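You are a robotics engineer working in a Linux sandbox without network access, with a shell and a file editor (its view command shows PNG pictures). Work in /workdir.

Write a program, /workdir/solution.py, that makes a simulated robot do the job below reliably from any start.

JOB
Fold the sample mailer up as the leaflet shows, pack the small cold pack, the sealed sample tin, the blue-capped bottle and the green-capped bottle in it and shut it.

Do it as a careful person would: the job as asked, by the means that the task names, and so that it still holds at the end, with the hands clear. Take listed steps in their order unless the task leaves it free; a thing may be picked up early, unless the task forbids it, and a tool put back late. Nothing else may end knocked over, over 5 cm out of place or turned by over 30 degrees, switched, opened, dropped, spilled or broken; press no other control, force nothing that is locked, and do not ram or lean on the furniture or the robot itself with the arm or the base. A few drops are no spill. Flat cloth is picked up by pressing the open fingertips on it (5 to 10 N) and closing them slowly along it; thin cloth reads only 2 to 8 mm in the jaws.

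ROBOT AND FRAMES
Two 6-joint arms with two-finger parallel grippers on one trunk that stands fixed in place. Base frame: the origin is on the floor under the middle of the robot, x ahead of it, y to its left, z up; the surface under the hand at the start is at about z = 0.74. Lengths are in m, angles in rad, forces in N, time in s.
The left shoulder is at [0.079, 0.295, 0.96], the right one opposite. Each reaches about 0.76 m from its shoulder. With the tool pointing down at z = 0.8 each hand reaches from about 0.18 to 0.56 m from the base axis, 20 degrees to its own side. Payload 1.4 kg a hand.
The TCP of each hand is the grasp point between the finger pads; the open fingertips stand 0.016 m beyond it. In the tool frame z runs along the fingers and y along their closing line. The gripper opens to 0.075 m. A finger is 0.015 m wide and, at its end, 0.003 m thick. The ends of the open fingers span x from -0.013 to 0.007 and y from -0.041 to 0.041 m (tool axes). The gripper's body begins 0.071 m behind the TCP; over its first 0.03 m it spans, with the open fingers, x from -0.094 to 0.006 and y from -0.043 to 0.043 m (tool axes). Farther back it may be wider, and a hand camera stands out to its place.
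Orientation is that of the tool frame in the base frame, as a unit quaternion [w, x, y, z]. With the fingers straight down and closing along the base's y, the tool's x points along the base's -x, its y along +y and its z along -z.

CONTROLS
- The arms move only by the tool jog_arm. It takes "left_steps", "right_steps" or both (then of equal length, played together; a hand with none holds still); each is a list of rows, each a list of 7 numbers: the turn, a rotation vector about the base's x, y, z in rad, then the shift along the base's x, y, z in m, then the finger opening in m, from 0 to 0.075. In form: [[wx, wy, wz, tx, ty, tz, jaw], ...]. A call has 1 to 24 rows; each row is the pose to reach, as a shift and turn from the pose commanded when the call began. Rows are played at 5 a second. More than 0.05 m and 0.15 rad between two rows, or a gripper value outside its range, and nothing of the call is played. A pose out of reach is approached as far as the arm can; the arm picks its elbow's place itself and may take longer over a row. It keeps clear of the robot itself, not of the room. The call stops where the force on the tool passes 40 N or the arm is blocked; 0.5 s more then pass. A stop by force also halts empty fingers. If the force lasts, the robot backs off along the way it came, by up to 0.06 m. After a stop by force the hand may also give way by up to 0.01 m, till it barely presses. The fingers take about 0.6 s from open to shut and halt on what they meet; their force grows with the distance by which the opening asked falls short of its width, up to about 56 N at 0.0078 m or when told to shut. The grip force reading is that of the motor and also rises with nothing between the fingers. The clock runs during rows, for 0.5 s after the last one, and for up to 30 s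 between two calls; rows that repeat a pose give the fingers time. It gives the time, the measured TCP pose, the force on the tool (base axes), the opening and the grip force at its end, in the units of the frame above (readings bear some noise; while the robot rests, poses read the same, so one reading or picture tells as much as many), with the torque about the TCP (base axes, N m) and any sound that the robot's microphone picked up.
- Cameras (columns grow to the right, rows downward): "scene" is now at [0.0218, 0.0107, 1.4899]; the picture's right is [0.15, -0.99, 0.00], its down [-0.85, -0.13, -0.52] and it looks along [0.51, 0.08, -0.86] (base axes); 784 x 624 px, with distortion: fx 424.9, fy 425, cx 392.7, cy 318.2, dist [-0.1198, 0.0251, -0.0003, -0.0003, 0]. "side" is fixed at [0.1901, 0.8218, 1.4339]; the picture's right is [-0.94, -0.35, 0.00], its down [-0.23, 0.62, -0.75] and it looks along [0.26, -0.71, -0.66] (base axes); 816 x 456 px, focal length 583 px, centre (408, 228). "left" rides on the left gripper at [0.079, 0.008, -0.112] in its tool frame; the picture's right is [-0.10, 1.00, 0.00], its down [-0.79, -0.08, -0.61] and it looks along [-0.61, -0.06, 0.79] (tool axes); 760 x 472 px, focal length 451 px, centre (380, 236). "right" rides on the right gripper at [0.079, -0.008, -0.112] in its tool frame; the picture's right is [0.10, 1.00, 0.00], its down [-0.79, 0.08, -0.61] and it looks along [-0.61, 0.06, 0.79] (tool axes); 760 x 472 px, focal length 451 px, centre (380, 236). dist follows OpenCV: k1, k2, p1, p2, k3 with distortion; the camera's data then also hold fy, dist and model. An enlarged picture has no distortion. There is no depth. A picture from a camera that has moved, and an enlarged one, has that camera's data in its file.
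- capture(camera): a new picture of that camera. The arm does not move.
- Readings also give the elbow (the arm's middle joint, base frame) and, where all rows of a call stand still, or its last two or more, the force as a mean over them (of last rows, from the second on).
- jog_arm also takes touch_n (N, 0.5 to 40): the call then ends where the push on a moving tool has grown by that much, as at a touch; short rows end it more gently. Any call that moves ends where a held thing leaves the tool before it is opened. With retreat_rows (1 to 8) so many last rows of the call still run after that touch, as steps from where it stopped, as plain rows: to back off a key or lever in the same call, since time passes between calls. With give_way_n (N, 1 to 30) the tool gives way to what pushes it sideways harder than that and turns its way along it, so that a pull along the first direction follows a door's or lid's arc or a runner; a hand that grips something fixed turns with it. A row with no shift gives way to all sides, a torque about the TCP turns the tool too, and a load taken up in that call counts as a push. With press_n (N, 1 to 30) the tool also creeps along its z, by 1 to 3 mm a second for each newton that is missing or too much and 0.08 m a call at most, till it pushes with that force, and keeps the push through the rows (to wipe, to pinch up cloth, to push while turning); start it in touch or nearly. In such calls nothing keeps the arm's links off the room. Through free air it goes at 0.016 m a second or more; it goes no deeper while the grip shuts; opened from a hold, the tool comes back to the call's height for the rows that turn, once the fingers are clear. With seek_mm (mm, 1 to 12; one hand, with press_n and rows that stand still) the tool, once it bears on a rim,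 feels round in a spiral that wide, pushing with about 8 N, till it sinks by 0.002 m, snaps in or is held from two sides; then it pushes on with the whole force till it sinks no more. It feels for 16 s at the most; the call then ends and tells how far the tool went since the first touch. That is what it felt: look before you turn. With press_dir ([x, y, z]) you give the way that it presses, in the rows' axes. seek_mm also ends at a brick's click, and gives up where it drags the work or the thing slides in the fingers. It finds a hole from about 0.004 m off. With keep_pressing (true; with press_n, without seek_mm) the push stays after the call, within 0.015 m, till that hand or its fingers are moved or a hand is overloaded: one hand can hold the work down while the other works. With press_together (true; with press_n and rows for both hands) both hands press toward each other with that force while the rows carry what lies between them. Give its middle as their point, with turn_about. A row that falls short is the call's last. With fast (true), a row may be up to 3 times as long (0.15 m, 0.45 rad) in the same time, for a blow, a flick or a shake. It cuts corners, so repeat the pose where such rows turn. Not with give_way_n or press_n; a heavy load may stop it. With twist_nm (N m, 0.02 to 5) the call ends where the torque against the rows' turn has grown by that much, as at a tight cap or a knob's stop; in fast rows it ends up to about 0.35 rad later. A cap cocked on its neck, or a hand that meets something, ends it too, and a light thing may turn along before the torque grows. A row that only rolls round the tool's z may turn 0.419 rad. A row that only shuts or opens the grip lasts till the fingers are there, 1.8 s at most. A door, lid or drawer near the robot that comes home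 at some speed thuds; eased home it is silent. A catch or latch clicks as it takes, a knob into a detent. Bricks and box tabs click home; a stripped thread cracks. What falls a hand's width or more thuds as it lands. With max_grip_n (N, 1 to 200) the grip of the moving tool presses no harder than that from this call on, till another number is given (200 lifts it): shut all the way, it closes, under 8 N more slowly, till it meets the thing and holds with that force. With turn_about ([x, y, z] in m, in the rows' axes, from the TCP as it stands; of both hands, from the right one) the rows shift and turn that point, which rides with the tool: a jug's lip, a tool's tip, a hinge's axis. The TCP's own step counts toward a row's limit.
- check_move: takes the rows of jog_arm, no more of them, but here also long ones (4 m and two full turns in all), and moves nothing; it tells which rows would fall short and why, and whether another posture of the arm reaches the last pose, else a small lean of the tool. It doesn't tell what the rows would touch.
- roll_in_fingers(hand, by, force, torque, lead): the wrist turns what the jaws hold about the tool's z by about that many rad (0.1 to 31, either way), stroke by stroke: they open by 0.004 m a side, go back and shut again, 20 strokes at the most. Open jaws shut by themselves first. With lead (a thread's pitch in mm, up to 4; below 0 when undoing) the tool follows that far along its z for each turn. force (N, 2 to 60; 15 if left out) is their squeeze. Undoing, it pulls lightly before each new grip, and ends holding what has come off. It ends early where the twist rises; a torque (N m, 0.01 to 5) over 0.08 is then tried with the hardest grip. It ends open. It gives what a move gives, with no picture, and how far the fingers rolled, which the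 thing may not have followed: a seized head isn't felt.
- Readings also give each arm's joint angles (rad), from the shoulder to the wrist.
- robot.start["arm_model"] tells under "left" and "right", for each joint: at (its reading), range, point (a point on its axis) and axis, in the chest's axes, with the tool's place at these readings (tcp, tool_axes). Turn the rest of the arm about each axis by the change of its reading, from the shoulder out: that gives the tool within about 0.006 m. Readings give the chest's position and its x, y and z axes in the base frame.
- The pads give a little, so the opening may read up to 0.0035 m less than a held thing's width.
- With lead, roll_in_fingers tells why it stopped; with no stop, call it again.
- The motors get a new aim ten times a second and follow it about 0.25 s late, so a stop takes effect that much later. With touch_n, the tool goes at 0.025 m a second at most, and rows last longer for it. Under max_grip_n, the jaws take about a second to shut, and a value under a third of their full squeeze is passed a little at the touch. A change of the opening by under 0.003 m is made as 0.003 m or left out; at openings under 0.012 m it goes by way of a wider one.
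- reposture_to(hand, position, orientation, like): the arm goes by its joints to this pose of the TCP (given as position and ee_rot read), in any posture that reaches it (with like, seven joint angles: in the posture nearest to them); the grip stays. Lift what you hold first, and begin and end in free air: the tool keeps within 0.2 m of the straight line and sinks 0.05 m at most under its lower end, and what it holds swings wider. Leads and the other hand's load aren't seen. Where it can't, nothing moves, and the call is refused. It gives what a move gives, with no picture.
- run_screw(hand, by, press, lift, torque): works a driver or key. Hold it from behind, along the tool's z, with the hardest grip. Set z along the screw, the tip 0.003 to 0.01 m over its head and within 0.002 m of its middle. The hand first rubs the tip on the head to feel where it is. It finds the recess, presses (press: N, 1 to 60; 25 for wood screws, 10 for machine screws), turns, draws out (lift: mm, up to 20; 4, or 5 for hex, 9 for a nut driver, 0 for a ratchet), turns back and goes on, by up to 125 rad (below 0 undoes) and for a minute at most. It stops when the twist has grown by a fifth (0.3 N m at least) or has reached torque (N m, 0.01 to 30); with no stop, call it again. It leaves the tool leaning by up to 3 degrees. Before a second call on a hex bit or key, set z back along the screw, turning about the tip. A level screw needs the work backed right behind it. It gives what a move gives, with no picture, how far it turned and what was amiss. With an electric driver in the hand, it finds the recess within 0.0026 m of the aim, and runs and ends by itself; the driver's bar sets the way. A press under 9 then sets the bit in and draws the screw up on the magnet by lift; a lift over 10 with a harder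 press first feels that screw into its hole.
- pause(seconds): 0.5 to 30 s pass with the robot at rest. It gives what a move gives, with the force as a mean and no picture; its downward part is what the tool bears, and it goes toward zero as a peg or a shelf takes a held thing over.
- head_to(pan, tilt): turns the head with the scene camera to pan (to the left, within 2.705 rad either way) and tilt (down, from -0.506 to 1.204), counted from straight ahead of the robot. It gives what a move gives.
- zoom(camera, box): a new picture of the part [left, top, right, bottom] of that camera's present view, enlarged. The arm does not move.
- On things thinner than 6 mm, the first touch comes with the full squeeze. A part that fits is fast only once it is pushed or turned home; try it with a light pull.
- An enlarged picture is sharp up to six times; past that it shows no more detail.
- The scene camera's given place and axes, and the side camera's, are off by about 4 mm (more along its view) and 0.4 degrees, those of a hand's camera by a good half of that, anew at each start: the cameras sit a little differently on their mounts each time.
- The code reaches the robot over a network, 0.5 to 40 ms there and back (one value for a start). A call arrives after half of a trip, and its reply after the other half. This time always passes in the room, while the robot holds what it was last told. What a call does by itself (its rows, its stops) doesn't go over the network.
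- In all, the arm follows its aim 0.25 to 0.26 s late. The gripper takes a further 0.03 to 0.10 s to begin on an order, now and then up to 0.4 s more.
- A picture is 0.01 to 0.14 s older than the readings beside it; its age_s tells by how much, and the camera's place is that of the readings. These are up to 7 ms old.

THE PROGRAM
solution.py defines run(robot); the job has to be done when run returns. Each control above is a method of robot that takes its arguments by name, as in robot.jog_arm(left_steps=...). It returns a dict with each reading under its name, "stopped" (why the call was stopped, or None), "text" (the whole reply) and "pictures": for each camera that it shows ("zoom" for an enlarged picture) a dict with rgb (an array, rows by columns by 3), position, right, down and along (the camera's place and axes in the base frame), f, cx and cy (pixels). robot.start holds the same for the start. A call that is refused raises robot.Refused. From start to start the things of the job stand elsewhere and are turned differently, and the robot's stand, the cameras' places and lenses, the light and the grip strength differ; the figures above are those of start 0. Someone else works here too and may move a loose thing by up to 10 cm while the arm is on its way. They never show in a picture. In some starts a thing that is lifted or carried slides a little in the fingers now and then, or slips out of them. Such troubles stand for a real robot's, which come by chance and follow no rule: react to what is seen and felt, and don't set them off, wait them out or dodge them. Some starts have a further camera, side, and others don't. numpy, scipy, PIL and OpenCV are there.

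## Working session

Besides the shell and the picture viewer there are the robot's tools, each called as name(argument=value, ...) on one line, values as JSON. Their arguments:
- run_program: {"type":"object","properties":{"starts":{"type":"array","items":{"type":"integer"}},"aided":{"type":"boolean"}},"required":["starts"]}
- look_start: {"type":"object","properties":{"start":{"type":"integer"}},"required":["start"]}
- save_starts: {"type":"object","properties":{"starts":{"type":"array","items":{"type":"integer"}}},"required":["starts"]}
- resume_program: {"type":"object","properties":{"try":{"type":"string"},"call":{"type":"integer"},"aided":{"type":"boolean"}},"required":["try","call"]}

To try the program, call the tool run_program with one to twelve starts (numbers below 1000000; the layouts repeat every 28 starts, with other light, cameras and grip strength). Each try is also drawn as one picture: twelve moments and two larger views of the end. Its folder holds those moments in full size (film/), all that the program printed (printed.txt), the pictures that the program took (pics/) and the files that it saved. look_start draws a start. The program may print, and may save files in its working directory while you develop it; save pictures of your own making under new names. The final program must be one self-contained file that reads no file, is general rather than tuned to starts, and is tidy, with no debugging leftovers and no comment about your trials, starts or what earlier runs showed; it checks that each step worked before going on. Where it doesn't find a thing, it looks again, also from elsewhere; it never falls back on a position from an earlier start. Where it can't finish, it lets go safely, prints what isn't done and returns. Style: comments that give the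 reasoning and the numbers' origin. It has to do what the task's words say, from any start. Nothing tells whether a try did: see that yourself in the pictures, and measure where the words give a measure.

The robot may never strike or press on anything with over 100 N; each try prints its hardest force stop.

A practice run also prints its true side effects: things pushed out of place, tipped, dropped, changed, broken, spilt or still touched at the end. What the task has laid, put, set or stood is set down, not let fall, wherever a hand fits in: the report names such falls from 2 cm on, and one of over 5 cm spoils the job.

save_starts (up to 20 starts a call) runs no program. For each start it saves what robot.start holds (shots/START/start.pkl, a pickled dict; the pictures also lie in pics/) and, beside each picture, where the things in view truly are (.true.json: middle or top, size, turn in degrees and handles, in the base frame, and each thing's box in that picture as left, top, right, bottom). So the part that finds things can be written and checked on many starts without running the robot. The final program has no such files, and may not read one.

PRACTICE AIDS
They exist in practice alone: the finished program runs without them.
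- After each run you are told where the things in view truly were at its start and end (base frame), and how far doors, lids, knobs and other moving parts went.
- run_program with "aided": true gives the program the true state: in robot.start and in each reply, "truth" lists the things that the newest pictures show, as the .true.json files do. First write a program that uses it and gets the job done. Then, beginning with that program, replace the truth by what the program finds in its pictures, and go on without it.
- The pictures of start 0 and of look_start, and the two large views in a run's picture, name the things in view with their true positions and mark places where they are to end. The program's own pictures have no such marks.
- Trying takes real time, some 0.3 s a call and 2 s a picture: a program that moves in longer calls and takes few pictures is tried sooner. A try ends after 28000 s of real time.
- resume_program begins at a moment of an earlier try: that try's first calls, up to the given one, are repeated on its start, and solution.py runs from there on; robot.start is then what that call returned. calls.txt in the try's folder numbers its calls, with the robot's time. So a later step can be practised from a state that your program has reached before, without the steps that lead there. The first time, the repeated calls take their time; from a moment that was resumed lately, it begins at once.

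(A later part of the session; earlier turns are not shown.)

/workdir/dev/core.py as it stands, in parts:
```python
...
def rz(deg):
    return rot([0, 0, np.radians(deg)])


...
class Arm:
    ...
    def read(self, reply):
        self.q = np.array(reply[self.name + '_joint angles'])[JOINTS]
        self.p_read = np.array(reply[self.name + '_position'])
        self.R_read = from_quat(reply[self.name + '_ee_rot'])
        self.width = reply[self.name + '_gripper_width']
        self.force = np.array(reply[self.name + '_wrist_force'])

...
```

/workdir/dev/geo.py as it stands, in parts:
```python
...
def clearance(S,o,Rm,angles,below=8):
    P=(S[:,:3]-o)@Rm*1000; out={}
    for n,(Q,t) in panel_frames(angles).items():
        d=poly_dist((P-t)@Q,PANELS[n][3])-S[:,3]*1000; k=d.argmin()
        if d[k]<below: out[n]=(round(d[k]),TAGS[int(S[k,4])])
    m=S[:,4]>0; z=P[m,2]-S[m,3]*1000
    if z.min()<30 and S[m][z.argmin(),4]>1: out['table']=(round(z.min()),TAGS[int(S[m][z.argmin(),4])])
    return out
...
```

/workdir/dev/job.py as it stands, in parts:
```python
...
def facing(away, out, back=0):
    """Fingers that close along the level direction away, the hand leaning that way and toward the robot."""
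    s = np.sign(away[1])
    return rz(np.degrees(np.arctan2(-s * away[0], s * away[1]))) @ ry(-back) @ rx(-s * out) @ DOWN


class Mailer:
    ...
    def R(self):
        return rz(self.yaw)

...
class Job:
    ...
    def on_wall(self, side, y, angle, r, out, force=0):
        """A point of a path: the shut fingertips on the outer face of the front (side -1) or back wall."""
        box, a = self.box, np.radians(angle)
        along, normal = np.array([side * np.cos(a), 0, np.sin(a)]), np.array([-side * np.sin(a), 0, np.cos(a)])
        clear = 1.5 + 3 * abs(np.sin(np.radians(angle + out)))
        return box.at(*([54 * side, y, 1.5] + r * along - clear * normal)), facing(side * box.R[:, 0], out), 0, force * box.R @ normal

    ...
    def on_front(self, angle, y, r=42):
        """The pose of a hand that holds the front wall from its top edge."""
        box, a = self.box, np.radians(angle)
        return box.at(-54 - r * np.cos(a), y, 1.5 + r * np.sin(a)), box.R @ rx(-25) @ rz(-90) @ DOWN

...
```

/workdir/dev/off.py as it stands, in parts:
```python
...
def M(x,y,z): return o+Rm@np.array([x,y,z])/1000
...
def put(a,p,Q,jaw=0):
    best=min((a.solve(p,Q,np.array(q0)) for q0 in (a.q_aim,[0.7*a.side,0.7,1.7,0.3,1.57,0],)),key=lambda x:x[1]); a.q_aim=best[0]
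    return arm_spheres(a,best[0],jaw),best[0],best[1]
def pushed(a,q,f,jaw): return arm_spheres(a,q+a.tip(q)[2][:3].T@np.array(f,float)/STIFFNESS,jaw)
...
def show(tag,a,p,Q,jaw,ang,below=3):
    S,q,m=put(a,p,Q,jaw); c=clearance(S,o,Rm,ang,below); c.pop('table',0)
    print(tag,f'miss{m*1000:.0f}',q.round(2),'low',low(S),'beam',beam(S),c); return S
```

```bash
cd /workdir; cat dev/e_job.py; cat dev/dbg.py; cat dev/x.py; cat dev/build.sh; cat dev/dry.py; cat dev/e_cal.py
```

```text
def _peek(self,p=None,half=130,cam='side',update=False,tag=''):
    rig=self.rig
    r=rig.robot.capture(camera=cam) if cam in('left','right') else zoom_at(rig.robot,cam,rig.sidev if cam=='side' else rig.scene,self.box.at(0,0,30) if p is None else p,half)
    print('   truth',tag,tr(r))
    if update:
        for t in r['truth']:
            if t['name']=='sample mailer': self.box.origin=np.array([*t['centre'][:2],0.74]); self.box.yaw=(t['yaw']+90+90)%360-90
            if 'now' in t and t['name'][14:].replace('lid wing','wing').replace('tuck ','') in self.box.angles: self.box.angles[t['name'][14:].replace('lid wing','wing').replace('tuck ','')]=t['now']
    rig.o,rig.Rm=self.box.origin,self.box.R
    return r
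Job.peek=_peek
def resume(robot,path):
    global rig,L,R,job,box
    job=load_state(robot,path)
    if isinstance(job,Rig):
        rig=job; job=Job.__new__(Job); job.rig=rig; job.box=Mailer(); job.edge=0.285
        job.box.origin=rig.o; job.box.yaw=np.degrees(np.arctan2(rig.Rm[1,0],rig.Rm[0,0]))
    rig=job.rig; L,R=rig.arms; box=job.box
    for a in rig.arms: a.push=np.r_[a.push,np.zeros(6)][:6]
def guard(f):
    def run(robot):
        try: f(robot)
        except Failed as e: print('FAILED',e)
    return run
def tip(a): return box.local(a.pose()[0]).round(1)
DRY=os.getcwd()=='/tmp/dry'
def fake(**k):
    if DRY:
        for n,v in k.items(): setattr(box,n,v)
        rig.o,rig.Rm=box.origin,box.R

import pickle, os, glob
np.set_printoptions(precision=4, suppress=True, linewidth=200)
def save_state(obj, name):
    _reg()
    rig = getattr(obj, 'rig', obj); robot = rig.robot; rig.robot = None; rep = rig.reply; rig.reply = None
    pickle.dump(obj, open(f'state_{name}.pkl', 'wb')); rig.robot = robot; rig.reply = rep
    print('CHECKPOINT', name, 'time', rep['time'])
def load_state(robot, path):
    _reg()
    obj = pickle.load(open(path, 'rb')); rig = getattr(obj, 'rig', obj); rig.robot = robot; rig.reply = robot.start
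    return obj
def zoom_at(robot, cam, view, P, half):
    u, v = view.project(P); H, W = view.rgb.shape[:2]; a = half; b = half * H / W
    u = np.clip(u, a, W - a); v = np.clip(v, b, H - b)
    return robot.zoom(camera=cam, box=[int(u - a), int(v - b), int(u + a), int(v + b)])
def short(n): return ''.join(w[0] for w in n[14:].split()).upper() if n[14:] not in ('lid',) else 'lid'
def tr(r):
    t = r.get('truth', []); m = [x for x in t if x['name'] == 'sample mailer']
    return (f"{m[0]['centre']} y{m[0]['yaw'] + 90} t{m[0]['tilt']} " if m else '') + ' '.join(f"{short(x['name'])}={x['now']:.0f}" for x in sorted(t, key=lambda x: x['name']) if 'now' in x and abs(x['now']) > 0.6)
import sys, types
def _reg():
    m = types.ModuleType('devmod'); m.__dict__.update(globals()); sys.modules['devmod'] = m
    for v in list(globals().values()):
        if isinstance(v, type) and v.__module__ in ('<run_path>', 'devmod'): v.__module__ = 'devmod'
@guard
def run(robot):
    resume(robot,'/workdir/runs/047_start0/state_swung.pkl')
    rig.move({L:[job.beside(L,250,60,60,0.03)]})
    job.peek(box.at(0,100,40),half=150,update=True)
    job.swing_side(L)
    save_state(job,'swung')
    job.roll_side(L)
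    save_state(job,'rolled')
#!/bin/bash
cd /workdir; cat dev/core.py dev/model.py dev/blank.py dev/job.py dev/dbg.py dev/e_job.py "$@" > solution.py; python3 -m py_compile solution.py
"""dry run of solution.py against an ideal robot: python errors, IK misses, arm-arm and beam gaps"""
import sys, os, pickle, numpy as np
os.makedirs('/tmp/dry',exist_ok=True); os.chdir('/tmp/dry')
G={'__name__':'devmod'}; exec(open('/workdir/solution.py').read(),G); exec(open('/workdir/dev/geo.py').read(),G)
class Fake:
    class Refused(Exception): pass
    def __init__(s):
        s.s0=pickle.load(open('/workdir/shots/0/start.pkl','rb')); s.arms={n:G['Arm'](n,s.s0) for n in ('left','right')}
        s.t=0; s.n=0; s.jaw={n:0.075 for n in s.arms}; s.start=dict(s.s0); s.rig=None
        s.truth=None
    def sync(s,rig):
        s.rig=rig
        for a in rig.arms: b=s.arms[a.name]; b.q=a.q.copy(); b.cmd=a.cmd; s.jaw[a.name]=a.jaw
    def reply(s):
        r={'time':round(s.t,1),'stopped':None,'text':'','pictures':{k:s.s0['pictures']['scene' if k=='zoom' else k] for k in ('left','right','scene','side','zoom')}}
        o,Rm=s.rig.o,s.rig.Rm
        r['truth']=[{'name':'sample mailer','centre':[*o[:2].round(3).tolist(),0.741],'yaw':round(np.degrees(np.arctan2(Rm[1,0],Rm[0,0]))-90),'tilt':0}]+[{'name':'sample mailer '+n,'now':float(os.environ.get('ANG',30))} for n in G['PANELS'] if n!='base' and os.environ.get('ANG')]
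        for n,a in s.arms.items():
            p,R=a.chain(a.q)[:2]; r[n+'_joint angles']=list(np.insert(a.q,2,0)); r[n+'_position']=list(p); r[n+'_ee_rot']=G['to_quat'](R)
            r[n+'_gripper_width']=s.jaw[n] if s.jaw[n]>0 else 0.06; r[n+'_wrist_force']=[0,0,0]; r[n+'_torque']=[0,0,0]; r[n+'_gripper_force']=0
        return r
    def goto(s,n,p,R):
        a=s.arms[n]; a.q,miss=a.solve(p+R@G['TIP'],R,a.q); return miss
    def check(s):
        S={n:G['arm_spheres'](a,a.q,s.jaw[n]) for n,a in s.arms.items()}
        return G['gap'](S['left'],S['right']),min(G['beam'](x) for x in S.values())
    def jog_arm(s,**k):
        s.n+=1; rows={n:k[n+'_steps'] for n in s.arms if n+'_steps' in k}; c0={n:s.arms[n].cmd for n in rows}; worst=((999,),999); miss=0
        for i in range(len(next(iter(rows.values())))):
            for n in rows:
                r=rows[n][i]; a=s.arms[n]; a.cmd=(c0[n][0]+r[3:6],G['rot'](r[:3])@c0[n][1]); miss=max(miss,s.goto(n,*a.cmd)); s.jaw[n]=r[6]
            s.t+=0.2
            if i%3==0 or i==len(rows[n])-1:
                g,b=s.check(); worst=(min(worst[0],g),min(worst[1],b))
        s.t+=0.5
        if worst[0][0]<25 or worst[1]<15 or miss>0.003: print(f'  DRY call {s.n}: gap {worst[0]} beam {worst[1]} miss {miss:.3f}', [f.lineno for f in __import__('traceback').extract_stack()[1:-3]][-2:])
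        return s.reply()
    def reposture_to(s,hand,position,orientation,like=None):
        s.arms[hand].cmd=(np.array(position),G['from_quat'](orientation)); s.goto(hand,*s.arms[hand].cmd); s.t+=2; return s.reply()
    def pause(s,seconds): s.t+=seconds; return s.reply()
    def capture(s,camera): return s.reply()
    def zoom(s,camera,box): return s.reply()
    def head_to(s,**k): return s.reply()
robot=Fake(); ls=G['load_state']
def load_state(rb,path):
    obj=ls(rb,path); rb.sync(getattr(obj,'rig',obj)); return obj
G['load_state']=load_state; G['save_state']=lambda *a: None
G['run'](robot); print('dry time',round(robot.t),'calls',robot.n)
def run(robot):
    rig=Rig(robot); L,R=rig.arms
    t=[t for t in robot.start['truth'] if t['name']=='sample mailer'][0]
    o=np.array([*t['centre'][:2],0.74]); Rm=rz(t['yaw']+90)
    rig.scene=View(robot.start['pictures']['scene']); rig.sidev=View(robot.start['pictures']['side']); rig.o=o; rig.Rm=Rm
    for a in rig.arms: rig.reposture(a,np.array([0.3,0.4*a.side,0.96]),DOWN)
    for a in rig.arms:
        s=a.side
        for k,(x,y,z,roll,pitch,yaw) in enumerate([(-.03,.12,.10,0,-15,20),(-.04,.06,.07,35,-10,0),(0,.12,.07,40,0,60),(.02,.04,.08,10,-35,40),(-.07,.0,.07,0,0,-20),(-.06,.1,.07,0,-30,90),(0.02,.1,.06,20,-40,-10)]):
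            rig.go(a,o+[x,y*s,z],rx(-s*roll)@ry(pitch)@rz(-s*yaw)@DOWN,0.0,speed=0.2)
            e=(a.pose()[0]-a.aim[0])*1000; rig.settle(a); print('err',e.round(1),((a.pose()[0]-a.aim[0])*1000).round(1),(a.bias*1000).round(0))
            if sight(rig,a,o,Rm): res=a.calibrate()
        print(res.round(1),(a.cal*1000).round(1))
        rig.go(a,[0.33,0.36*s,0.9],DOWN,speed=0.2)
    save_state(rig,'cal')
```

```bash
cd /workdir; cat dev/blank.py; cat dev/geo.py; cat dev/off.py; cat dev/mont.py; cat runs/048_start0/printed.txt | head -80; cat runs/049_start0/printed.txt | head -50
```

```text
# ---------------------------------------------------------------- the flat blank
OUTLINE = [
    [(-108.3, 0), (-109.8, 5.6), (-113.8, 9.6), (-119.3, 11.2), (-119.3, 100.2)],
    [(-117.1, 100.2), (-116, 124.8), (-101.6, 150), (-60.5, 150)],
    [(-55.6, 152), (-55.6, 168.7)], [(-51.9, 168.7), (-47.8, 237)],
    [(47.8, 237), (51.9, 168.7)], [(55.5, 168.7), (55.5, 152)],
    [(61.5, 150), (101.6, 150), (116, 124.8), (117.1, 100.2)],
    [(124.3, 103), (128.3, 112), (134.2, 120.8), (142.2, 129.8), (153, 139), (166.6, 148.3), (198.3, 148.3),
     (218.3, 93.3)],
    [(224.5, 87.7), (262, 87.7), (270, 86.2), (277.6, 81.4), (282.4, 74.2), (284, 65.8), (284, 0)],
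    [(17, 94.5), (40, 94.5), (40, 99), (17, 99), (17, 94.5)],
    [(-40, 94.5), (-17, 94.5), (-17, 99), (-40, 99), (-40, 94.5)]]


def outline_samples(step=3.0):
    P, N = [], []
    for k, line in enumerate(OUTLINE):
        for a, b in zip(np.array(line[:-1], float), np.array(line[1:], float)):
            length = np.linalg.norm(b - a)
            d = (b - a) / length
            n = max(1, int((length - 2) / step))
            for t in (np.arange(n) + 0.5) / n:
                p = a + d * (1 + t * (length - 2))
                for s in (1, -1):
                    P.append([p[0] / 1000, s * p[1] / 1000, BOARD])
                    N.append([-d[1], s * d[0], 0])
    return np.array(P), np.array(N)


EDGE_POINTS, EDGE_NORMALS = outline_samples()


def card_maps(rgb):
    """How card-coloured each pixel is (0 to 1), and where the robot's black parts hide the view."""
    f = cv2.GaussianBlur(rgb.astype(np.float32), (0, 0), 0.8)
    brown, light = f[..., 0] - 0.5 * (f[..., 1] + f[..., 2]), f.mean(2)
    card = brown > 0.6 * np.percentile(brown, 99)
    brown /= max(np.median(brown[card]), 1.0)
    box = np.ones((7, 7), np.uint8)
    dark = ((light < 0.5 * np.median(light[card])) & (brown < 0.3)).astype(np.uint8)
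    return np.clip(brown, 0, 1), cv2.dilate(cv2.morphologyEx(dark, cv2.MORPH_OPEN, box), box).astype(np.float32)


def fit_camera(view, P, N, radii=(60, 40, 25, 12, 6, 4, 3)):
    """The camera pose at which the edge points P (outward normals N) lie on the card's edges."""
    card, dark = card_maps(view.rgb)
    c, R = view.c, view.R
    for r in np.repeat(radii, 2):
        uv = view.project(P, c, R)
        along = view.project(P + 1e-3 * np.cross([0, 0, 1], N), c, R) - uv
        n = unit(np.c_[along[:, 1], -along[:, 0]] + 1e-9)
        n *= np.sign((n * (view.project(P + 1e-3 * N, c, R) - uv)).sum(1))[:, None]
        ds = max(0.5, r / 20)
        s = np.arange(-r - 2 * ds, r + 2.1 * ds, ds)
        line = uv[:, None] + s[None, :, None] * n[:, None]
        g, hidden = view.sample(card, line), view.sample(dark, line, 1) > 0
        cross = (g[:, :-1] >= 0.5) & (g[:, 1:] < 0.5) & ~hidden[:, :-1] & ~hidden[:, 1:]
        at = s[:-1] + ds * (g[:, :-1] - 0.5) / np.maximum(g[:, :-1] - g[:, 1:], 1e-6)
        ok = cross.any(1) & ((P - c) @ R[:, 2] > 0.03)
        y = at[np.arange(len(P)), np.argmin(np.where(cross, np.abs(at), 1e9), 1)][ok]
        J = np.stack([((view.project(P[ok], c + e[:3], rot(e[3:]) @ R) - uv[ok]) * n[ok]).sum(1) / 1e-5
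                      for e in 1e-5 * np.eye(6)], 1)
        w = np.ones(len(y))
        for _ in range(5):
            H = J.T @ (J * w[:, None])
            x = np.linalg.solve(H + r * r * np.diag([1e3] * 3 + [10.0] * 3), J.T @ (w * y))
            w = 1 / (1 + ((y - J @ x) / (r / 5)) ** 2) ** 2
        c, R = c + x[:3], rot(x[3:]) @ R
    seen = ~hidden.any(1)
    return c, R, H, int((np.abs(y) < 1.5).sum()), int(seen.sum())


def sight(rig, arm, origin, Rm):
    rig.pause()
    view = View(rig.robot.capture(camera=arm.name)['pictures'][arm.name])
    mount = arm.mount(view)
    view.c, view.R = arm.camera(mount, arm.q)
    c, R, H, good, seen = fit_camera(view, origin + EDGE_POINTS @ Rm.T, EDGE_NORMALS @ Rm.T)
    print('sight', arm.name, good, seen, ((c - view.c) * 1000).round(1), np.degrees(rotvec(R @ view.R.T)).round(1))
    if good < 80 or good < 0.7 * seen:
        return False
    # The model's own scatter (0.6 mm, 0.002 rad at the hand) comes on top of the fit's.
    cov = 10 * np.linalg.inv(H + np.eye(6)) + np.diag([0.0006 ** 2] * 3 + [0.002 ** 2] * 3)
    arm.sights.append((arm.q.copy(), mount, c, R, np.linalg.cholesky(np.linalg.inv(cov)).T))
    return True
# offline clearance model and drawing (dev only)
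import pickle
def _line(a,b,n): return [np.array(a,float)+(np.array(b,float)-a)*t for t in np.linspace(0,1,n)]
def hand_spheres(jaw):
    """tool frame about the shut tips, mm: x,y,z,r,tag (0 tip, 1 finger, 2 body, 3 camera)"""
    S=[]
    for s in (1,-1):
        for h in (1.5,6,12,18,25,32,40,48,56,63,70,77):
            t=3+0.12*h if h<25 else min(24,6+0.4*(h-25)); w=6+h if h<=56 else min(97,62+(h-56)*2.5)
            r=min(t/2,4)
            for x in np.linspace(6-r,-w+r,int((w+6)/9)+2):
                for y in {r,t-r}: S.append([x,s*(jaw*500+y),-h,r,0 if h<20 else 1])
    for x in np.linspace(-87,-4,7):
        for y in np.linspace(-31,31,5): S.append([x,y,-91,12,2])
    for h in range(110,200,15): S.append([-44,0,-h,29,2])
    S.append([-82,0,-115,15,2])
    for x in range(-10,70,10): S.append([x,0,-138,6,3])
    S.append([85,0,-138,20,3])
    return np.array(S)
def arm_spheres(a,q,jaw):
    p,R,axes,pts=a.chain(q); tip=p+R@TIP
    S=hand_spheres(jaw); out=np.c_[tip+S[:,:3]@R.T/1000,S[:,3]/1000,S[:,4]]
    ex=[]
    for d in (0.0,0.015,0.028): ex.append([*(pts[4]+d*axes[4]),0.034,4])
    for P in _line(pts[3],pts[4]+0.0*axes[4],5): ex.append([*P,0.034,4])
    for d in (-0.015,0.015): ex.append([*(pts[3]+d*axes[3]),0.036,4])
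    for P in _line(pts[3],pts[2],9)[1:]: ex.append([*P,0.04,5])
    out=np.r_[out,ex]
    # carry over to the calibrated pose
    pt,Rt,_=a.tip(q); out[:,:3]=(out[:,:3]-tip)@(Rt@R.T).T+pt
    return out
def poly_dist(P,poly):
    """P in the flat blank's frame (mm) to the panel's mid-plane polygon"""
    A=np.array(poly,float); B=np.roll(A,-1,0); d=B-A
    t=np.clip(((P[:,None,:2]-A)*d).sum(2)/(d*d).sum(1),0,1)
    e=np.linalg.norm(P[:,None,:2]-A-t[...,None]*d,axis=2).min(1)
    c=((A[:,1]>P[:,1:2])!=(B[:,1]>P[:,1:2]))&(P[:,0:1]<A[:,0]+d[:,0]*(P[:,1:2]-A[:,1])/np.where(d[:,1]==0,1e-9,d[:,1]))
    e[c.sum(1)%2==1]=0
    return np.hypot(e,P[:,2]-1.5)-1.5
TAGS=['tip','finger','body','cam','wrist','forearm']
def clearance(S,o,Rm,angles,below=8):
    P=(S[:,:3]-o)@Rm*1000; out={}
    for n,(Q,t) in panel_frames(angles).items():
        d=poly_dist((P-t)@Q,PANELS[n][3])-S[:,3]*1000; k=d.argmin()
        if d[k]<below: out[n]=(round(d[k]),TAGS[int(S[k,4])])
    m=S[:,4]>0; z=P[m,2]-S[m,3]*1000
    if z.min()<30 and S[m][z.argmin(),4]>1: out['table']=(round(z.min()),TAGS[int(S[m][z.argmin(),4])])
    return out
def gap(S,T):
    d=np.linalg.norm(S[:,None,:3]-T[None,:,:3],axis=2)-S[:,None,3]-T[None,:,3]; i,j=np.unravel_index(d.argmin(),d.shape)
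    return round(d[i,j]*1000),TAGS[int(S[i,4])],TAGS[int(T[j,4])]
def draw(Ss,o,Rm,angles,size=380,scale=0.75,title=''):
    ims=[]
    for V in (np.array([[0,-1,0],[-1,0,0],[0,0,-1.]]),np.array([[0,-1,0],[0,0,-1],[1,0,0.]]),np.array([[-1,0,0],[0,0,-1],[0,-1,0.]])):
        im=np.full((size,size,3),255,np.uint8); items=[]; c=np.array([20,0,110])
        uv=lambda P: ((P-c)@V[:2].T*scale+size/2).astype(np.int32)
        for n,(Q,t) in panel_frames(angles).items():
            P=np.array([[*p,1.5] for p in PANELS[n][3]])@Q.T+t; items.append((P.mean(0)@V[2],'p',uv(P)))
        for k,S in enumerate(Ss):
            P=(S[:,:3]-o)@Rm*1000
            for p,r,g in zip(P,S[:,3],S[:,4]): items.append((p@V[2],'s',(uv(p),max(1,int(r*1000*scale)),(200-25*int(g),120,60) if k==0 else (60,120,200-25*int(g)))))
        for _,kind,d in sorted(items,key=lambda x:-x[0]):
            if kind=='p': cv2.fillPoly(im,[d],(140,190,225))
            else: cv2.circle(im,tuple(map(int,d[0])),d[1],d[2],-1)
        for _,kind,d in items:
            if kind=='p': cv2.polylines(im,[d],True,(0,0,0),1)
        ims.append(im)
    im=np.hstack(ims); cv2.putText(im,title,(4,14),0,0.45,(0,0,200)); return im
def offline(start=0):
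    s=pickle.load(open(f'/workdir/shots/{start}/start.pkl','rb')); return [Arm(n,s) for n in SIDE]
def beam(S):
    d=np.hypot(np.maximum(S[:,0]-0.153,0),np.maximum(np.abs(S[:,2]-0.862)-0.031,0))-S[:,3]; return round(d.min()*1000)
import numpy as np
np.set_printoptions(precision=2,suppress=True,linewidth=200)
for f in ('core','model','geo'): exec(open(f'/workdir/dev/{f}.py').read())
L,R=offline()
o=np.array([0.37,0,0.74]); Rm=np.eye(3)
def M(x,y,z): return o+Rm@np.array([x,y,z])/1000
def H(a,yaw=0,out=0,back=0): return Rm@ry(-back)@rx(-a.side*out)@rz(-a.side*yaw)@DOWN
def put(a,p,Q,jaw=0):
    best=min((a.solve(p,Q,np.array(q0)) for q0 in (a.q_aim,[0.7*a.side,0.7,1.7,0.3,1.57,0],)),key=lambda x:x[1]); a.q_aim=best[0]
    return arm_spheres(a,best[0],jaw),best[0],best[1]
def pushed(a,q,f,jaw): return arm_spheres(a,q+a.tip(q)[2][:3].T@np.array(f,float)/STIFFNESS,jaw)
def on(panel,ang,pt,Q=np.eye(3)):
    Rp,t=panel_frames(ang)[panel]; return M(*(Rp@np.array(pt,float)+t)),Rm@Rp@Q
def low(S):
    m=S[:,4]>1; z=S[m,2]-S[m,3]-0.74; k=z.argmin(); return round(z[k]*1000),TAGS[int(S[m][k,4])]
def show(tag,a,p,Q,jaw,ang,below=3):
    S,q,m=put(a,p,Q,jaw); c=clearance(S,o,Rm,ang,below); c.pop('table',0)
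    print(tag,f'miss{m*1000:.0f}',q.round(2),'low',low(S),'beam',beam(S),c); return S
import sys
from PIL import Image, ImageDraw
# usage: mont.py cols width files...
cols=int(sys.argv[1]); w=int(sys.argv[2]); fs=sys.argv[3:]
ims=[Image.open(f).convert('RGB') for f in fs]
ims=[i.resize((w,int(i.size[1]*w/i.size[0])),Image.LANCZOS) for i in ims]
rows=[ims[k:k+cols] for k in range(0,len(ims),cols)]
H=sum(max(i.size[1] for i in r) for r in rows)
W=Image.new('RGB',(cols*w,H)); y=0; k=0
for r in rows:
    for c,i in enumerate(r):
        W.paste(i,(c*w,y)); ImageDraw.Draw(W).text((c*w+3,y+3),fs[k].split('/')[-1][:-4],fill=(255,255,0)); k+=1
    y+=max(i.size[1] for i in r)
W.save('/tmp/m.png')
  hold [-29.3309 -32.1189   0.5877] [-1.1 -1.  22.6]
   truth  [0.37, -0.043, 0.741] y91.0 t0 BW=46 FW=13 lid=1 RLW=1 TF=27
  wall 140 58 0 [-4.7  6.3  4.2]
  wall 146 58 0 [-3.8  6.2 10.2]
  wall 150 58 3.4 [-1.2  6.4 11. ]
  wall 151 58 5.6 [-1.7  6.  13.4]
  wall 153 58 7.2 [ 0.1  5.6 12.6]
  wall 155 58 8.2 [ 0.8  5.8 14.3]
   truth  [0.37, -0.043, 0.741] y91.0 t0 BW=152 FW=13 LBE=-48 lid=-8 RBE=-48 RLW=1 TF=18
   truth  [0.37, -0.044, 0.741] y91.0 t0 BW=94 FW=14 LBE=-33 RBE=-33 RLW=1 TF=20
  hold [ 17.6391 -11.3563   3.1708] [ 0.9 -2.6 18.3]
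   truth  [0.375, -0.039, 0.741] y92.0 t0 BW=77 FW=14 LBE=-33 LOW=-1 RBE=-26 RLW=1
  under [-110.1832   -7.5489    7.5042] [ 2.1 -0.8 -1.2]
  wall 152 45 0 [-1.7 -1.3  2.3]
  wall 176 38 0 [-1.7 -0.3  1.9]
   truth  [0.375, -0.039, 0.741] y92.0 t0 BW=77 FW=14 LBE=-33 LOW=-1 RBE=-26 RLW=1
   truth  [0.375, -0.039, 0.742] y92.0 t0 BW=77 FW=14 LBE=-33 RBE=-26 RLW=1 TF=63
CHECKPOINT walls time 320.6
   truth  [0.425, 0.0, 0.741] y2.0 t0 BW=77 FW=86 LIW=15 LWT=-1 lid=-2 RBE=-15 RFE=-10
  under [ -8.5239 228.2346   8.7521] [ 1.2  2.1 -1.6]
   truth  [0.425, 0.0, 0.741] y2.0 t0 BW=77 FW=86 LBE=90 LFE=90 LIW=40 LOW=90 LWT=28 RFE=-10
   truth  [0.425, 0.0, 0.741] y2.0 t0 BW=77 FW=86 LBE=87 LFE=85 LIW=21 LOW=50 LWT=13 RBE=-15 RFE=-10
CHECKPOINT swung time 539.3
  roll [-10.1495  94.6299  73.3721] [-8.     95.4119 73.6646] 0.0751 [ 0.6  1.3 -2.8]
   truth  [0.425, 0.0, 0.741] y2.0 t0 BW=77 FW=86 LBE=89 LFE=89 LIW=21 LOW=90 LWT=13 RFE=-10
  roll [-8.5275 84.9444 55.8291] [-8.     88.1595 51.1923] 0.0464 [0.  3.6 1.4]
   truth  [0.425, 0.0, 0.741] y2.0 t0 BW=77 FW=85 LBE=93 LFE=97 LIW=52 LOW=91 LWT=42 RBE=-15 RFE=-10
  roll [-7.7978 85.9122 48.8489] [-8.     88.9199 44.3048] 0.0381 [-1.9  3.9  3.5]
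   truth  [0.425, 0.0, 0.741] y2.0 t0 BW=77 FW=85 LBE=95 LFE=97 LIW=59 LOW=91 LWT=59 RBE=-15 RFE=-10
  roll [-7.5364 87.2104 41.9854] [-8.     90.7507 38.8652] 0.0327 [-1.3  2.2  4. ]
   truth  [0.425, 0.0, 0.741] y2.0 t0 BW=77 FW=85 LBE=96 LFE=93 LIW=75 LOW=90 LWT=62 RBE=-15 RFE=-10
  roll [-7.2654 94.7874 39.6817] [-8. 99. 32.] 0.0157 [-2.7  4.5  7.8]
   truth  [0.425, 0.0, 0.741] y2.0 t0 BW=77 FW=85 LBE=92 LFE=90 LIW=108 LOW=90 LWT=58 RBE=-15 RFE=-10
  squeezed 0.0081
   truth  [0.425, 0.0, 0.741] y2.0 t0 BW=78 FW=85 LBE=90 LFE=90 LIW=122 LOW=90 LWT=58 RBE=-15 RFE=-10
   truth  [0.425, 0.0, 0.741] y2.0 t0 BW=78 FW=85 LBE=87 LFE=85 LIW=65 LOW=52 LWT=31 RBE=-15 RFE=-10
CHECKPOINT rolled time 552.4
```

View /workdir/start0/pics/000_scene.png

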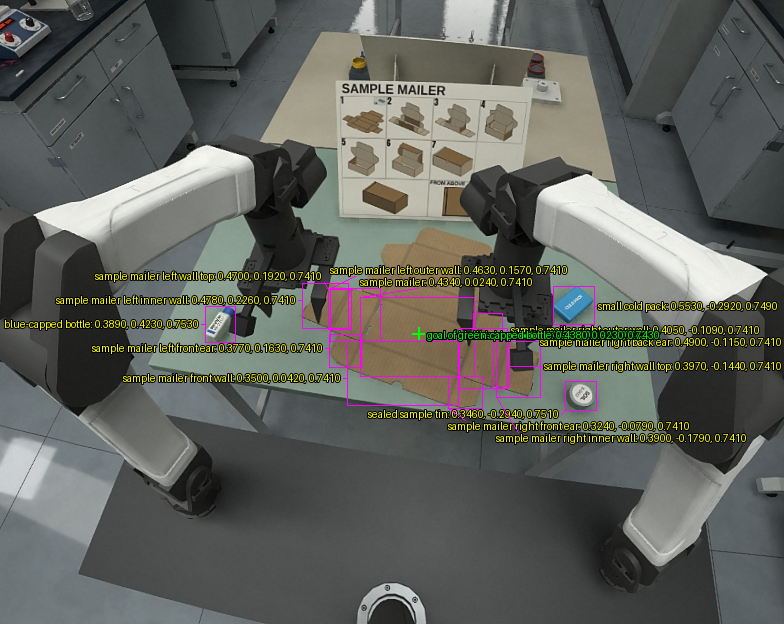

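```bash
cd /workdir; cat > /tmp/o1.py <<'E'
exec(open('/workdir/dev/off.py').read())
exec(open('/workdir/dev/job.py').read())
o=np.array([0.375,-0.01,0.74]); Rm=rz(90)
job=Job.__new__(Job); job.box=Mailer(); job.box.origin=o; job.box.yaw=90
X=Rm[:,0]
ang={'back wall':95,'flap':20,'front wall':150,'left back ear':-33,'right back ear':-33,'left front ear':-30,'right front ear':-30}
for outR in (52,60):
  p,Q,_,f=job.on_wall(-1,-30,150,52,outR,10)
  SR=show('R',R,p,Q,0,ang); SRp=pushed(R,R.q_aim,f,0)
  for x in (14,22,30):
    for out in (0,-6,-12):
      for back,y in ((10,-10),(25,-30)):
        S,q,m=put(L,M(x,y,3),facing(X,out,back)); Sp=pushed(L,q,[0,0,-15],0)
        print(outR,x,out,back,'miss',round(m*1000),q.round(2),clearance(S,o,Rm,ang,12),gap(S,SR),gap(Sp,SRp))
E
python3 /tmp/o1.py
```

```text
R miss0 [0.34 0.83 1.82 0.09 0.73 0.52] low (49, 'body') beam 147 {'front wall': (0, 'tip')}
52 14 0 10 miss 0 [0.72 0.87 1.48 0.67 1.69 0.71] {'base': (-1, 'tip'), 'front wall': (1, 'finger'), 'back wall': (10, 'finger'), 'lid': (-13, 'body'), 'flap': (-25, 'wrist'), 'left wing': (8, 'cam'), 'right wing': (-2, 'body')} (15, 'finger', 'tip') (28, 'body', 'finger')
52 14 0 25 miss 0 [0.77 0.77 1.7  0.35 1.87 0.72] {'base': (-2, 'tip'), 'front wall': (0, 'finger'), 'back wall': (8, 'body'), 'lid': (-13, 'body'), 'flap': (-30, 'wrist'), 'left wing': (10, 'cam'), 'right wing': (7, 'finger')} (15, 'finger', 'tip') (33, 'wrist', 'body')
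52 14 -6 10 miss 0 [0.75 0.93 1.35 0.81 1.77 0.76] {'base': (-1, 'tip'), 'front wall': (-2, 'finger'), 'lid': (-4, 'body'), 'flap': (-5, 'wrist'), 'right wing': (2, 'body')} (10, 'body', 'finger') (14, 'body', 'finger')
52 14 -6 25 miss 0 [0.8  0.83 1.58 0.5  1.95 0.77] {'base': (-2, 'tip'), 'front wall': (-2, 'finger'), 'lid': (-6, 'body'), 'flap': (-12, 'wrist'), 'right wing': (10, 'body')} (11, 'finger', 'tip') (20, 'wrist', 'body')
52 14 -12 10 miss 0 [0.78 1.02 1.2  0.95 1.84 0.8 ] {'base': (-1, 'tip'), 'front wall': (-5, 'finger'), 'lid': (5, 'body'), 'flap': (7, 'wrist'), 'right wing': (9, 'body')} (0, 'body', 'finger') (-1, 'body', 'finger')
52 14 -12 25 miss 0 [0.82 0.9  1.44 0.66 2.03 0.84] {'base': (-2, 'tip'), 'front wall': (-4, 'finger'), 'lid': (4, 'body'), 'flap': (-1, 'wrist')} (1, 'body', 'finger') (7, 'body', 'finger')
52 22 0 10 miss 0 [0.71 0.85 1.51 0.65 1.68 0.7 ] {'base': (-1, 'tip'), 'front wall': (9, 'finger'), 'back wall': (3, 'finger'), 'lid': (-13, 'body'), 'flap': (-31, 'wrist'), 'left wing': (0, 'cam'), 'right wing': (-1, 'finger')} (23, 'finger', 'tip') (35, 'wrist', 'body')
52 22 0 25 miss 0 [0.75 0.75 1.73 0.33 1.86 0.7 ] {'base': (-2, 'tip'), 'front wall': (7, 'finger'), 'back wall': (1, 'finger'), 'lid': (-13, 'body'), 'flap': (-31, 'wrist'), 'left wing': (2, 'cam'), 'right wing': (2, 'finger')} (22, 'finger', 'tip') (39, 'wrist', 'body')
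52 22 -6 10 miss 0 [0.74 0.91 1.39 0.78 1.77 0.74] {'base': (-1, 'tip'), 'front wall': (6, 'finger'), 'back wall': (10, 'finger'), 'lid': (-12, 'body'), 'flap': (-13, 'wrist'), 'right wing': (-1, 'body')} (17, 'body', 'finger') (20, 'wrist', 'body')
52 22 -6 25 miss 0 [0.78 0.81 1.61 0.48 1.95 0.76] {'base': (-2, 'tip'), 'front wall': (3, 'finger'), 'back wall': (8, 'finger'), 'lid': (-13, 'body'), 'flap': (-18, 'wrist'), 'right wing': (7, 'finger')} (18, 'finger', 'tip') (24, 'wrist', 'body')
52 22 -12 10 miss 0 [0.77 0.99 1.24 0.93 1.84 0.79] {'base': (-1, 'tip'), 'front wall': (2, 'finger'), 'lid': (-3, 'body'), 'flap': (3, 'wrist'), 'right wing': (3, 'body')} (7, 'body', 'finger') (7, 'body', 'finger')
52 22 -12 25 miss 0 [0.81 0.88 1.48 0.63 2.03 0.82] {'base': (-2, 'tip'), 'front wall': (-2, 'finger'), 'lid': (-4, 'body'), 'flap': (-4, 'wrist'), 'right wing': (12, 'body')} (8, 'body', 'finger') (11, 'wrist', 'body')
52 30 0 10 miss 0 [0.69 0.83 1.54 0.63 1.68 0.69] {'base': (-1, 'tip'), 'back wall': (-4, 'finger'), 'lid': (-21, 'body'), 'flap': (-30, 'wrist'), 'left wing': (-8, 'cam'), 'right wing': (-2, 'body')} (30, 'finger', 'tip') (41, 'wrist', 'body')
52 30 0 25 miss 0 [0.74 0.73 1.76 0.31 1.86 0.69] {'base': (-2, 'tip'), 'back wall': (-4, 'finger'), 'lid': (-21, 'body'), 'flap': (-32, 'wrist'), 'left wing': (-5, 'cam'), 'right wing': (3, 'finger')} (29, 'finger', 'tip') (45, 'wrist', 'body')
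52 30 -6 10 miss 0 [0.73 0.89 1.43 0.76 1.76 0.73] {'base': (-1, 'tip'), 'back wall': (2, 'finger'), 'lid': (-8, 'body'), 'flap': (-21, 'wrist'), 'left wing': (6, 'cam'), 'right wing': (-1, 'finger')} (24, 'body', 'finger') (24, 'wrist', 'body')
52 30 -6 25 miss 0 [0.77 0.79 1.65 0.45 1.95 0.75] {'base': (-2, 'tip'), 'front wall': (10, 'finger'), 'back wall': (0, 'finger'), 'lid': (-8, 'body'), 'flap': (-26, 'wrist'), 'left wing': (9, 'cam'), 'right wing': (2, 'finger')} (25, 'body', 'finger') (29, 'wrist', 'body')
52 30 -12 10 miss 0 [0.76 0.97 1.29 0.9  1.84 0.78] {'base': (-1, 'tip'), 'front wall': (8, 'finger'), 'back wall': (9, 'finger'), 'lid': (-11, 'body'), 'flap': (-2, 'wrist'), 'right wing': (-1, 'body')} (14, 'body', 'finger') (10, 'wrist', 'body')
52 30 -12 25 miss 0 [0.8  0.86 1.52 0.6  2.03 0.81] {'base': (-2, 'tip'), 'front wall': (5, 'finger'), 'back wall': (8, 'finger'), 'lid': (-12, 'body'), 'flap': (-9, 'wrist'), 'right wing': (7, 'finger')} (15, 'body', 'finger') (14, 'wrist', 'body')
R miss0 [ 0.3   0.88  1.86 -0.08  0.6   0.56] low (37, 'body') beam 147 {'front wall': (0, 'tip')}
60 14 0 10 miss 0 [0.72 0.87 1.48 0.67 1.69 0.71] {'base': (-1, 'tip'), 'front wall': (1, 'finger'), 'back wall': (10, 'finger'), 'lid': (-13, 'body'), 'flap': (-25, 'wrist'), 'left wing': (8, 'cam'), 'right wing': (-2, 'body')} (15, 'finger', 'tip') (35, 'body', 'finger')
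60 14 0 25 miss 0 [0.77 0.77 1.7  0.35 1.87 0.72] {'base': (-2, 'tip'), 'front wall': (0, 'finger'), 'back wall': (8, 'body'), 'lid': (-13, 'body'), 'flap': (-30, 'wrist'), 'left wing': (10, 'cam'), 'right wing': (7, 'finger')} (15, 'finger', 'tip') (41, 'body', 'finger')
60 14 -6 10 miss 0 [0.75 0.93 1.35 0.81 1.77 0.76] {'base': (-1, 'tip'), 'front wall': (-2, 'finger'), 'lid': (-4, 'body'), 'flap': (-5, 'wrist'), 'right wing': (2, 'body')} (12, 'finger', 'tip') (21, 'body', 'finger')
60 14 -6 25 miss 0 [0.8  0.83 1.58 0.5  1.95 0.77] {'base': (-2, 'tip'), 'front wall': (-2, 'finger'), 'lid': (-6, 'body'), 'flap': (-12, 'wrist'), 'right wing': (10, 'body')} (11, 'finger', 'tip') (28, 'body', 'finger')
60 14 -12 10 miss 0 [0.78 1.02 1.2  0.95 1.84 0.8 ] {'base': (-1, 'tip'), 'front wall': (-5, 'finger'), 'lid': (5, 'body'), 'flap': (7, 'wrist'), 'right wing': (9, 'body')} (9, 'finger', 'tip') (6, 'body', 'finger')
60 14 -12 25 miss 0 [0.82 0.9  1.44 0.66 2.03 0.84] {'base': (-2, 'tip'), 'front wall': (-4, 'finger'), 'lid': (4, 'body'), 'flap': (-1, 'wrist')} (7, 'finger', 'tip') (14, 'body', 'finger')
60 22 0 10 miss 0 [0.71 0.85 1.51 0.65 1.68 0.7 ] {'base': (-1, 'tip'), 'front wall': (9, 'finger'), 'back wall': (3, 'finger'), 'lid': (-13, 'body'), 'flap': (-31, 'wrist'), 'left wing': (0, 'cam'), 'right wing': (-1, 'finger')} (23, 'finger', 'tip') (42, 'body', 'finger')
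60 22 0 25 miss 0 [0.75 0.75 1.73 0.33 1.86 0.7 ] {'base': (-2, 'tip'), 'front wall': (7, 'finger'), 'back wall': (1, 'finger'), 'lid': (-13, 'body'), 'flap': (-31, 'wrist'), 'left wing': (2, 'cam'), 'right wing': (2, 'finger')} (22, 'finger', 'tip') (48, 'body', 'tip')
60 22 -6 10 miss 0 [0.74 0.91 1.39 0.78 1.77 0.74] {'base': (-1, 'tip'), 'front wall': (6, 'finger'), 'back wall': (10, 'finger'), 'lid': (-12, 'body'), 'flap': (-13, 'wrist'), 'right wing': (-1, 'body')} (19, 'finger', 'tip') (28, 'body', 'finger')
60 22 -6 25 miss 0 [0.78 0.81 1.61 0.48 1.95 0.76] {'base': (-2, 'tip'), 'front wall': (3, 'finger'), 'back wall': (8, 'finger'), 'lid': (-13, 'body'), 'flap': (-18, 'wrist'), 'right wing': (7, 'finger')} (18, 'finger', 'tip') (35, 'body', 'finger')
60 22 -12 10 miss 0 [0.77 0.99 1.24 0.93 1.84 0.79] {'base': (-1, 'tip'), 'front wall': (2, 'finger'), 'lid': (-3, 'body'), 'flap': (3, 'wrist'), 'right wing': (3, 'body')} (15, 'finger', 'tip') (13, 'body', 'finger')
60 22 -12 25 miss 0 [0.81 0.88 1.48 0.63 2.03 0.82] {'base': (-2, 'tip'), 'front wall': (-2, 'finger'), 'lid': (-4, 'body'), 'flap': (-4, 'wrist'), 'right wing': (12, 'body')} (14, 'finger', 'tip') (21, 'body', 'finger')
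60 30 0 10 miss 0 [0.69 0.83 1.54 0.63 1.68 0.69] {'base': (-1, 'tip'), 'back wall': (-4, 'finger'), 'lid': (-21, 'body'), 'flap': (-30, 'wrist'), 'left wing': (-8, 'cam'), 'right wing': (-2, 'body')} (30, 'finger', 'tip') (49, 'body', 'finger')
60 30 0 25 miss 0 [0.74 0.73 1.76 0.31 1.86 0.69] {'base': (-2, 'tip'), 'back wall': (-4, 'finger'), 'lid': (-21, 'body'), 'flap': (-32, 'wrist'), 'left wing': (-5, 'cam'), 'right wing': (3, 'finger')} (30, 'finger', 'tip') (54, 'body', 'tip')
60 30 -6 10 miss 0 [0.73 0.89 1.43 0.76 1.76 0.73] {'base': (-1, 'tip'), 'back wall': (2, 'finger'), 'lid': (-8, 'body'), 'flap': (-21, 'wrist'), 'left wing': (6, 'cam'), 'right wing': (-1, 'finger')} (26, 'finger', 'tip') (35, 'body', 'finger')
60 30 -6 25 miss 0 [0.77 0.79 1.65 0.45 1.95 0.75] {'base': (-2, 'tip'), 'front wall': (10, 'finger'), 'back wall': (0, 'finger'), 'lid': (-8, 'body'), 'flap': (-26, 'wrist'), 'left wing': (9, 'cam'), 'right wing': (2, 'finger')} (25, 'finger', 'tip') (42, 'wrist', 'body')
60 30 -12 10 miss 0 [0.76 0.97 1.29 0.9  1.84 0.78] {'base': (-1, 'tip'), 'front wall': (8, 'finger'), 'back wall': (9, 'finger'), 'lid': (-11, 'body'), 'flap': (-2, 'wrist'), 'right wing': (-1, 'body')} (22, 'body', 'finger') (20, 'body', 'finger')
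60 30 -12 25 miss 0 [0.8  0.86 1.52 0.6  2.03 0.81] {'base': (-2, 'tip'), 'front wall': (5, 'finger'), 'back wall': (8, 'finger'), 'lid': (-12, 'body'), 'flap': (-9, 'wrist'), 'right wing': (7, 'finger')} (20, 'finger', 'tip') (26, 'wrist', 'body')
```

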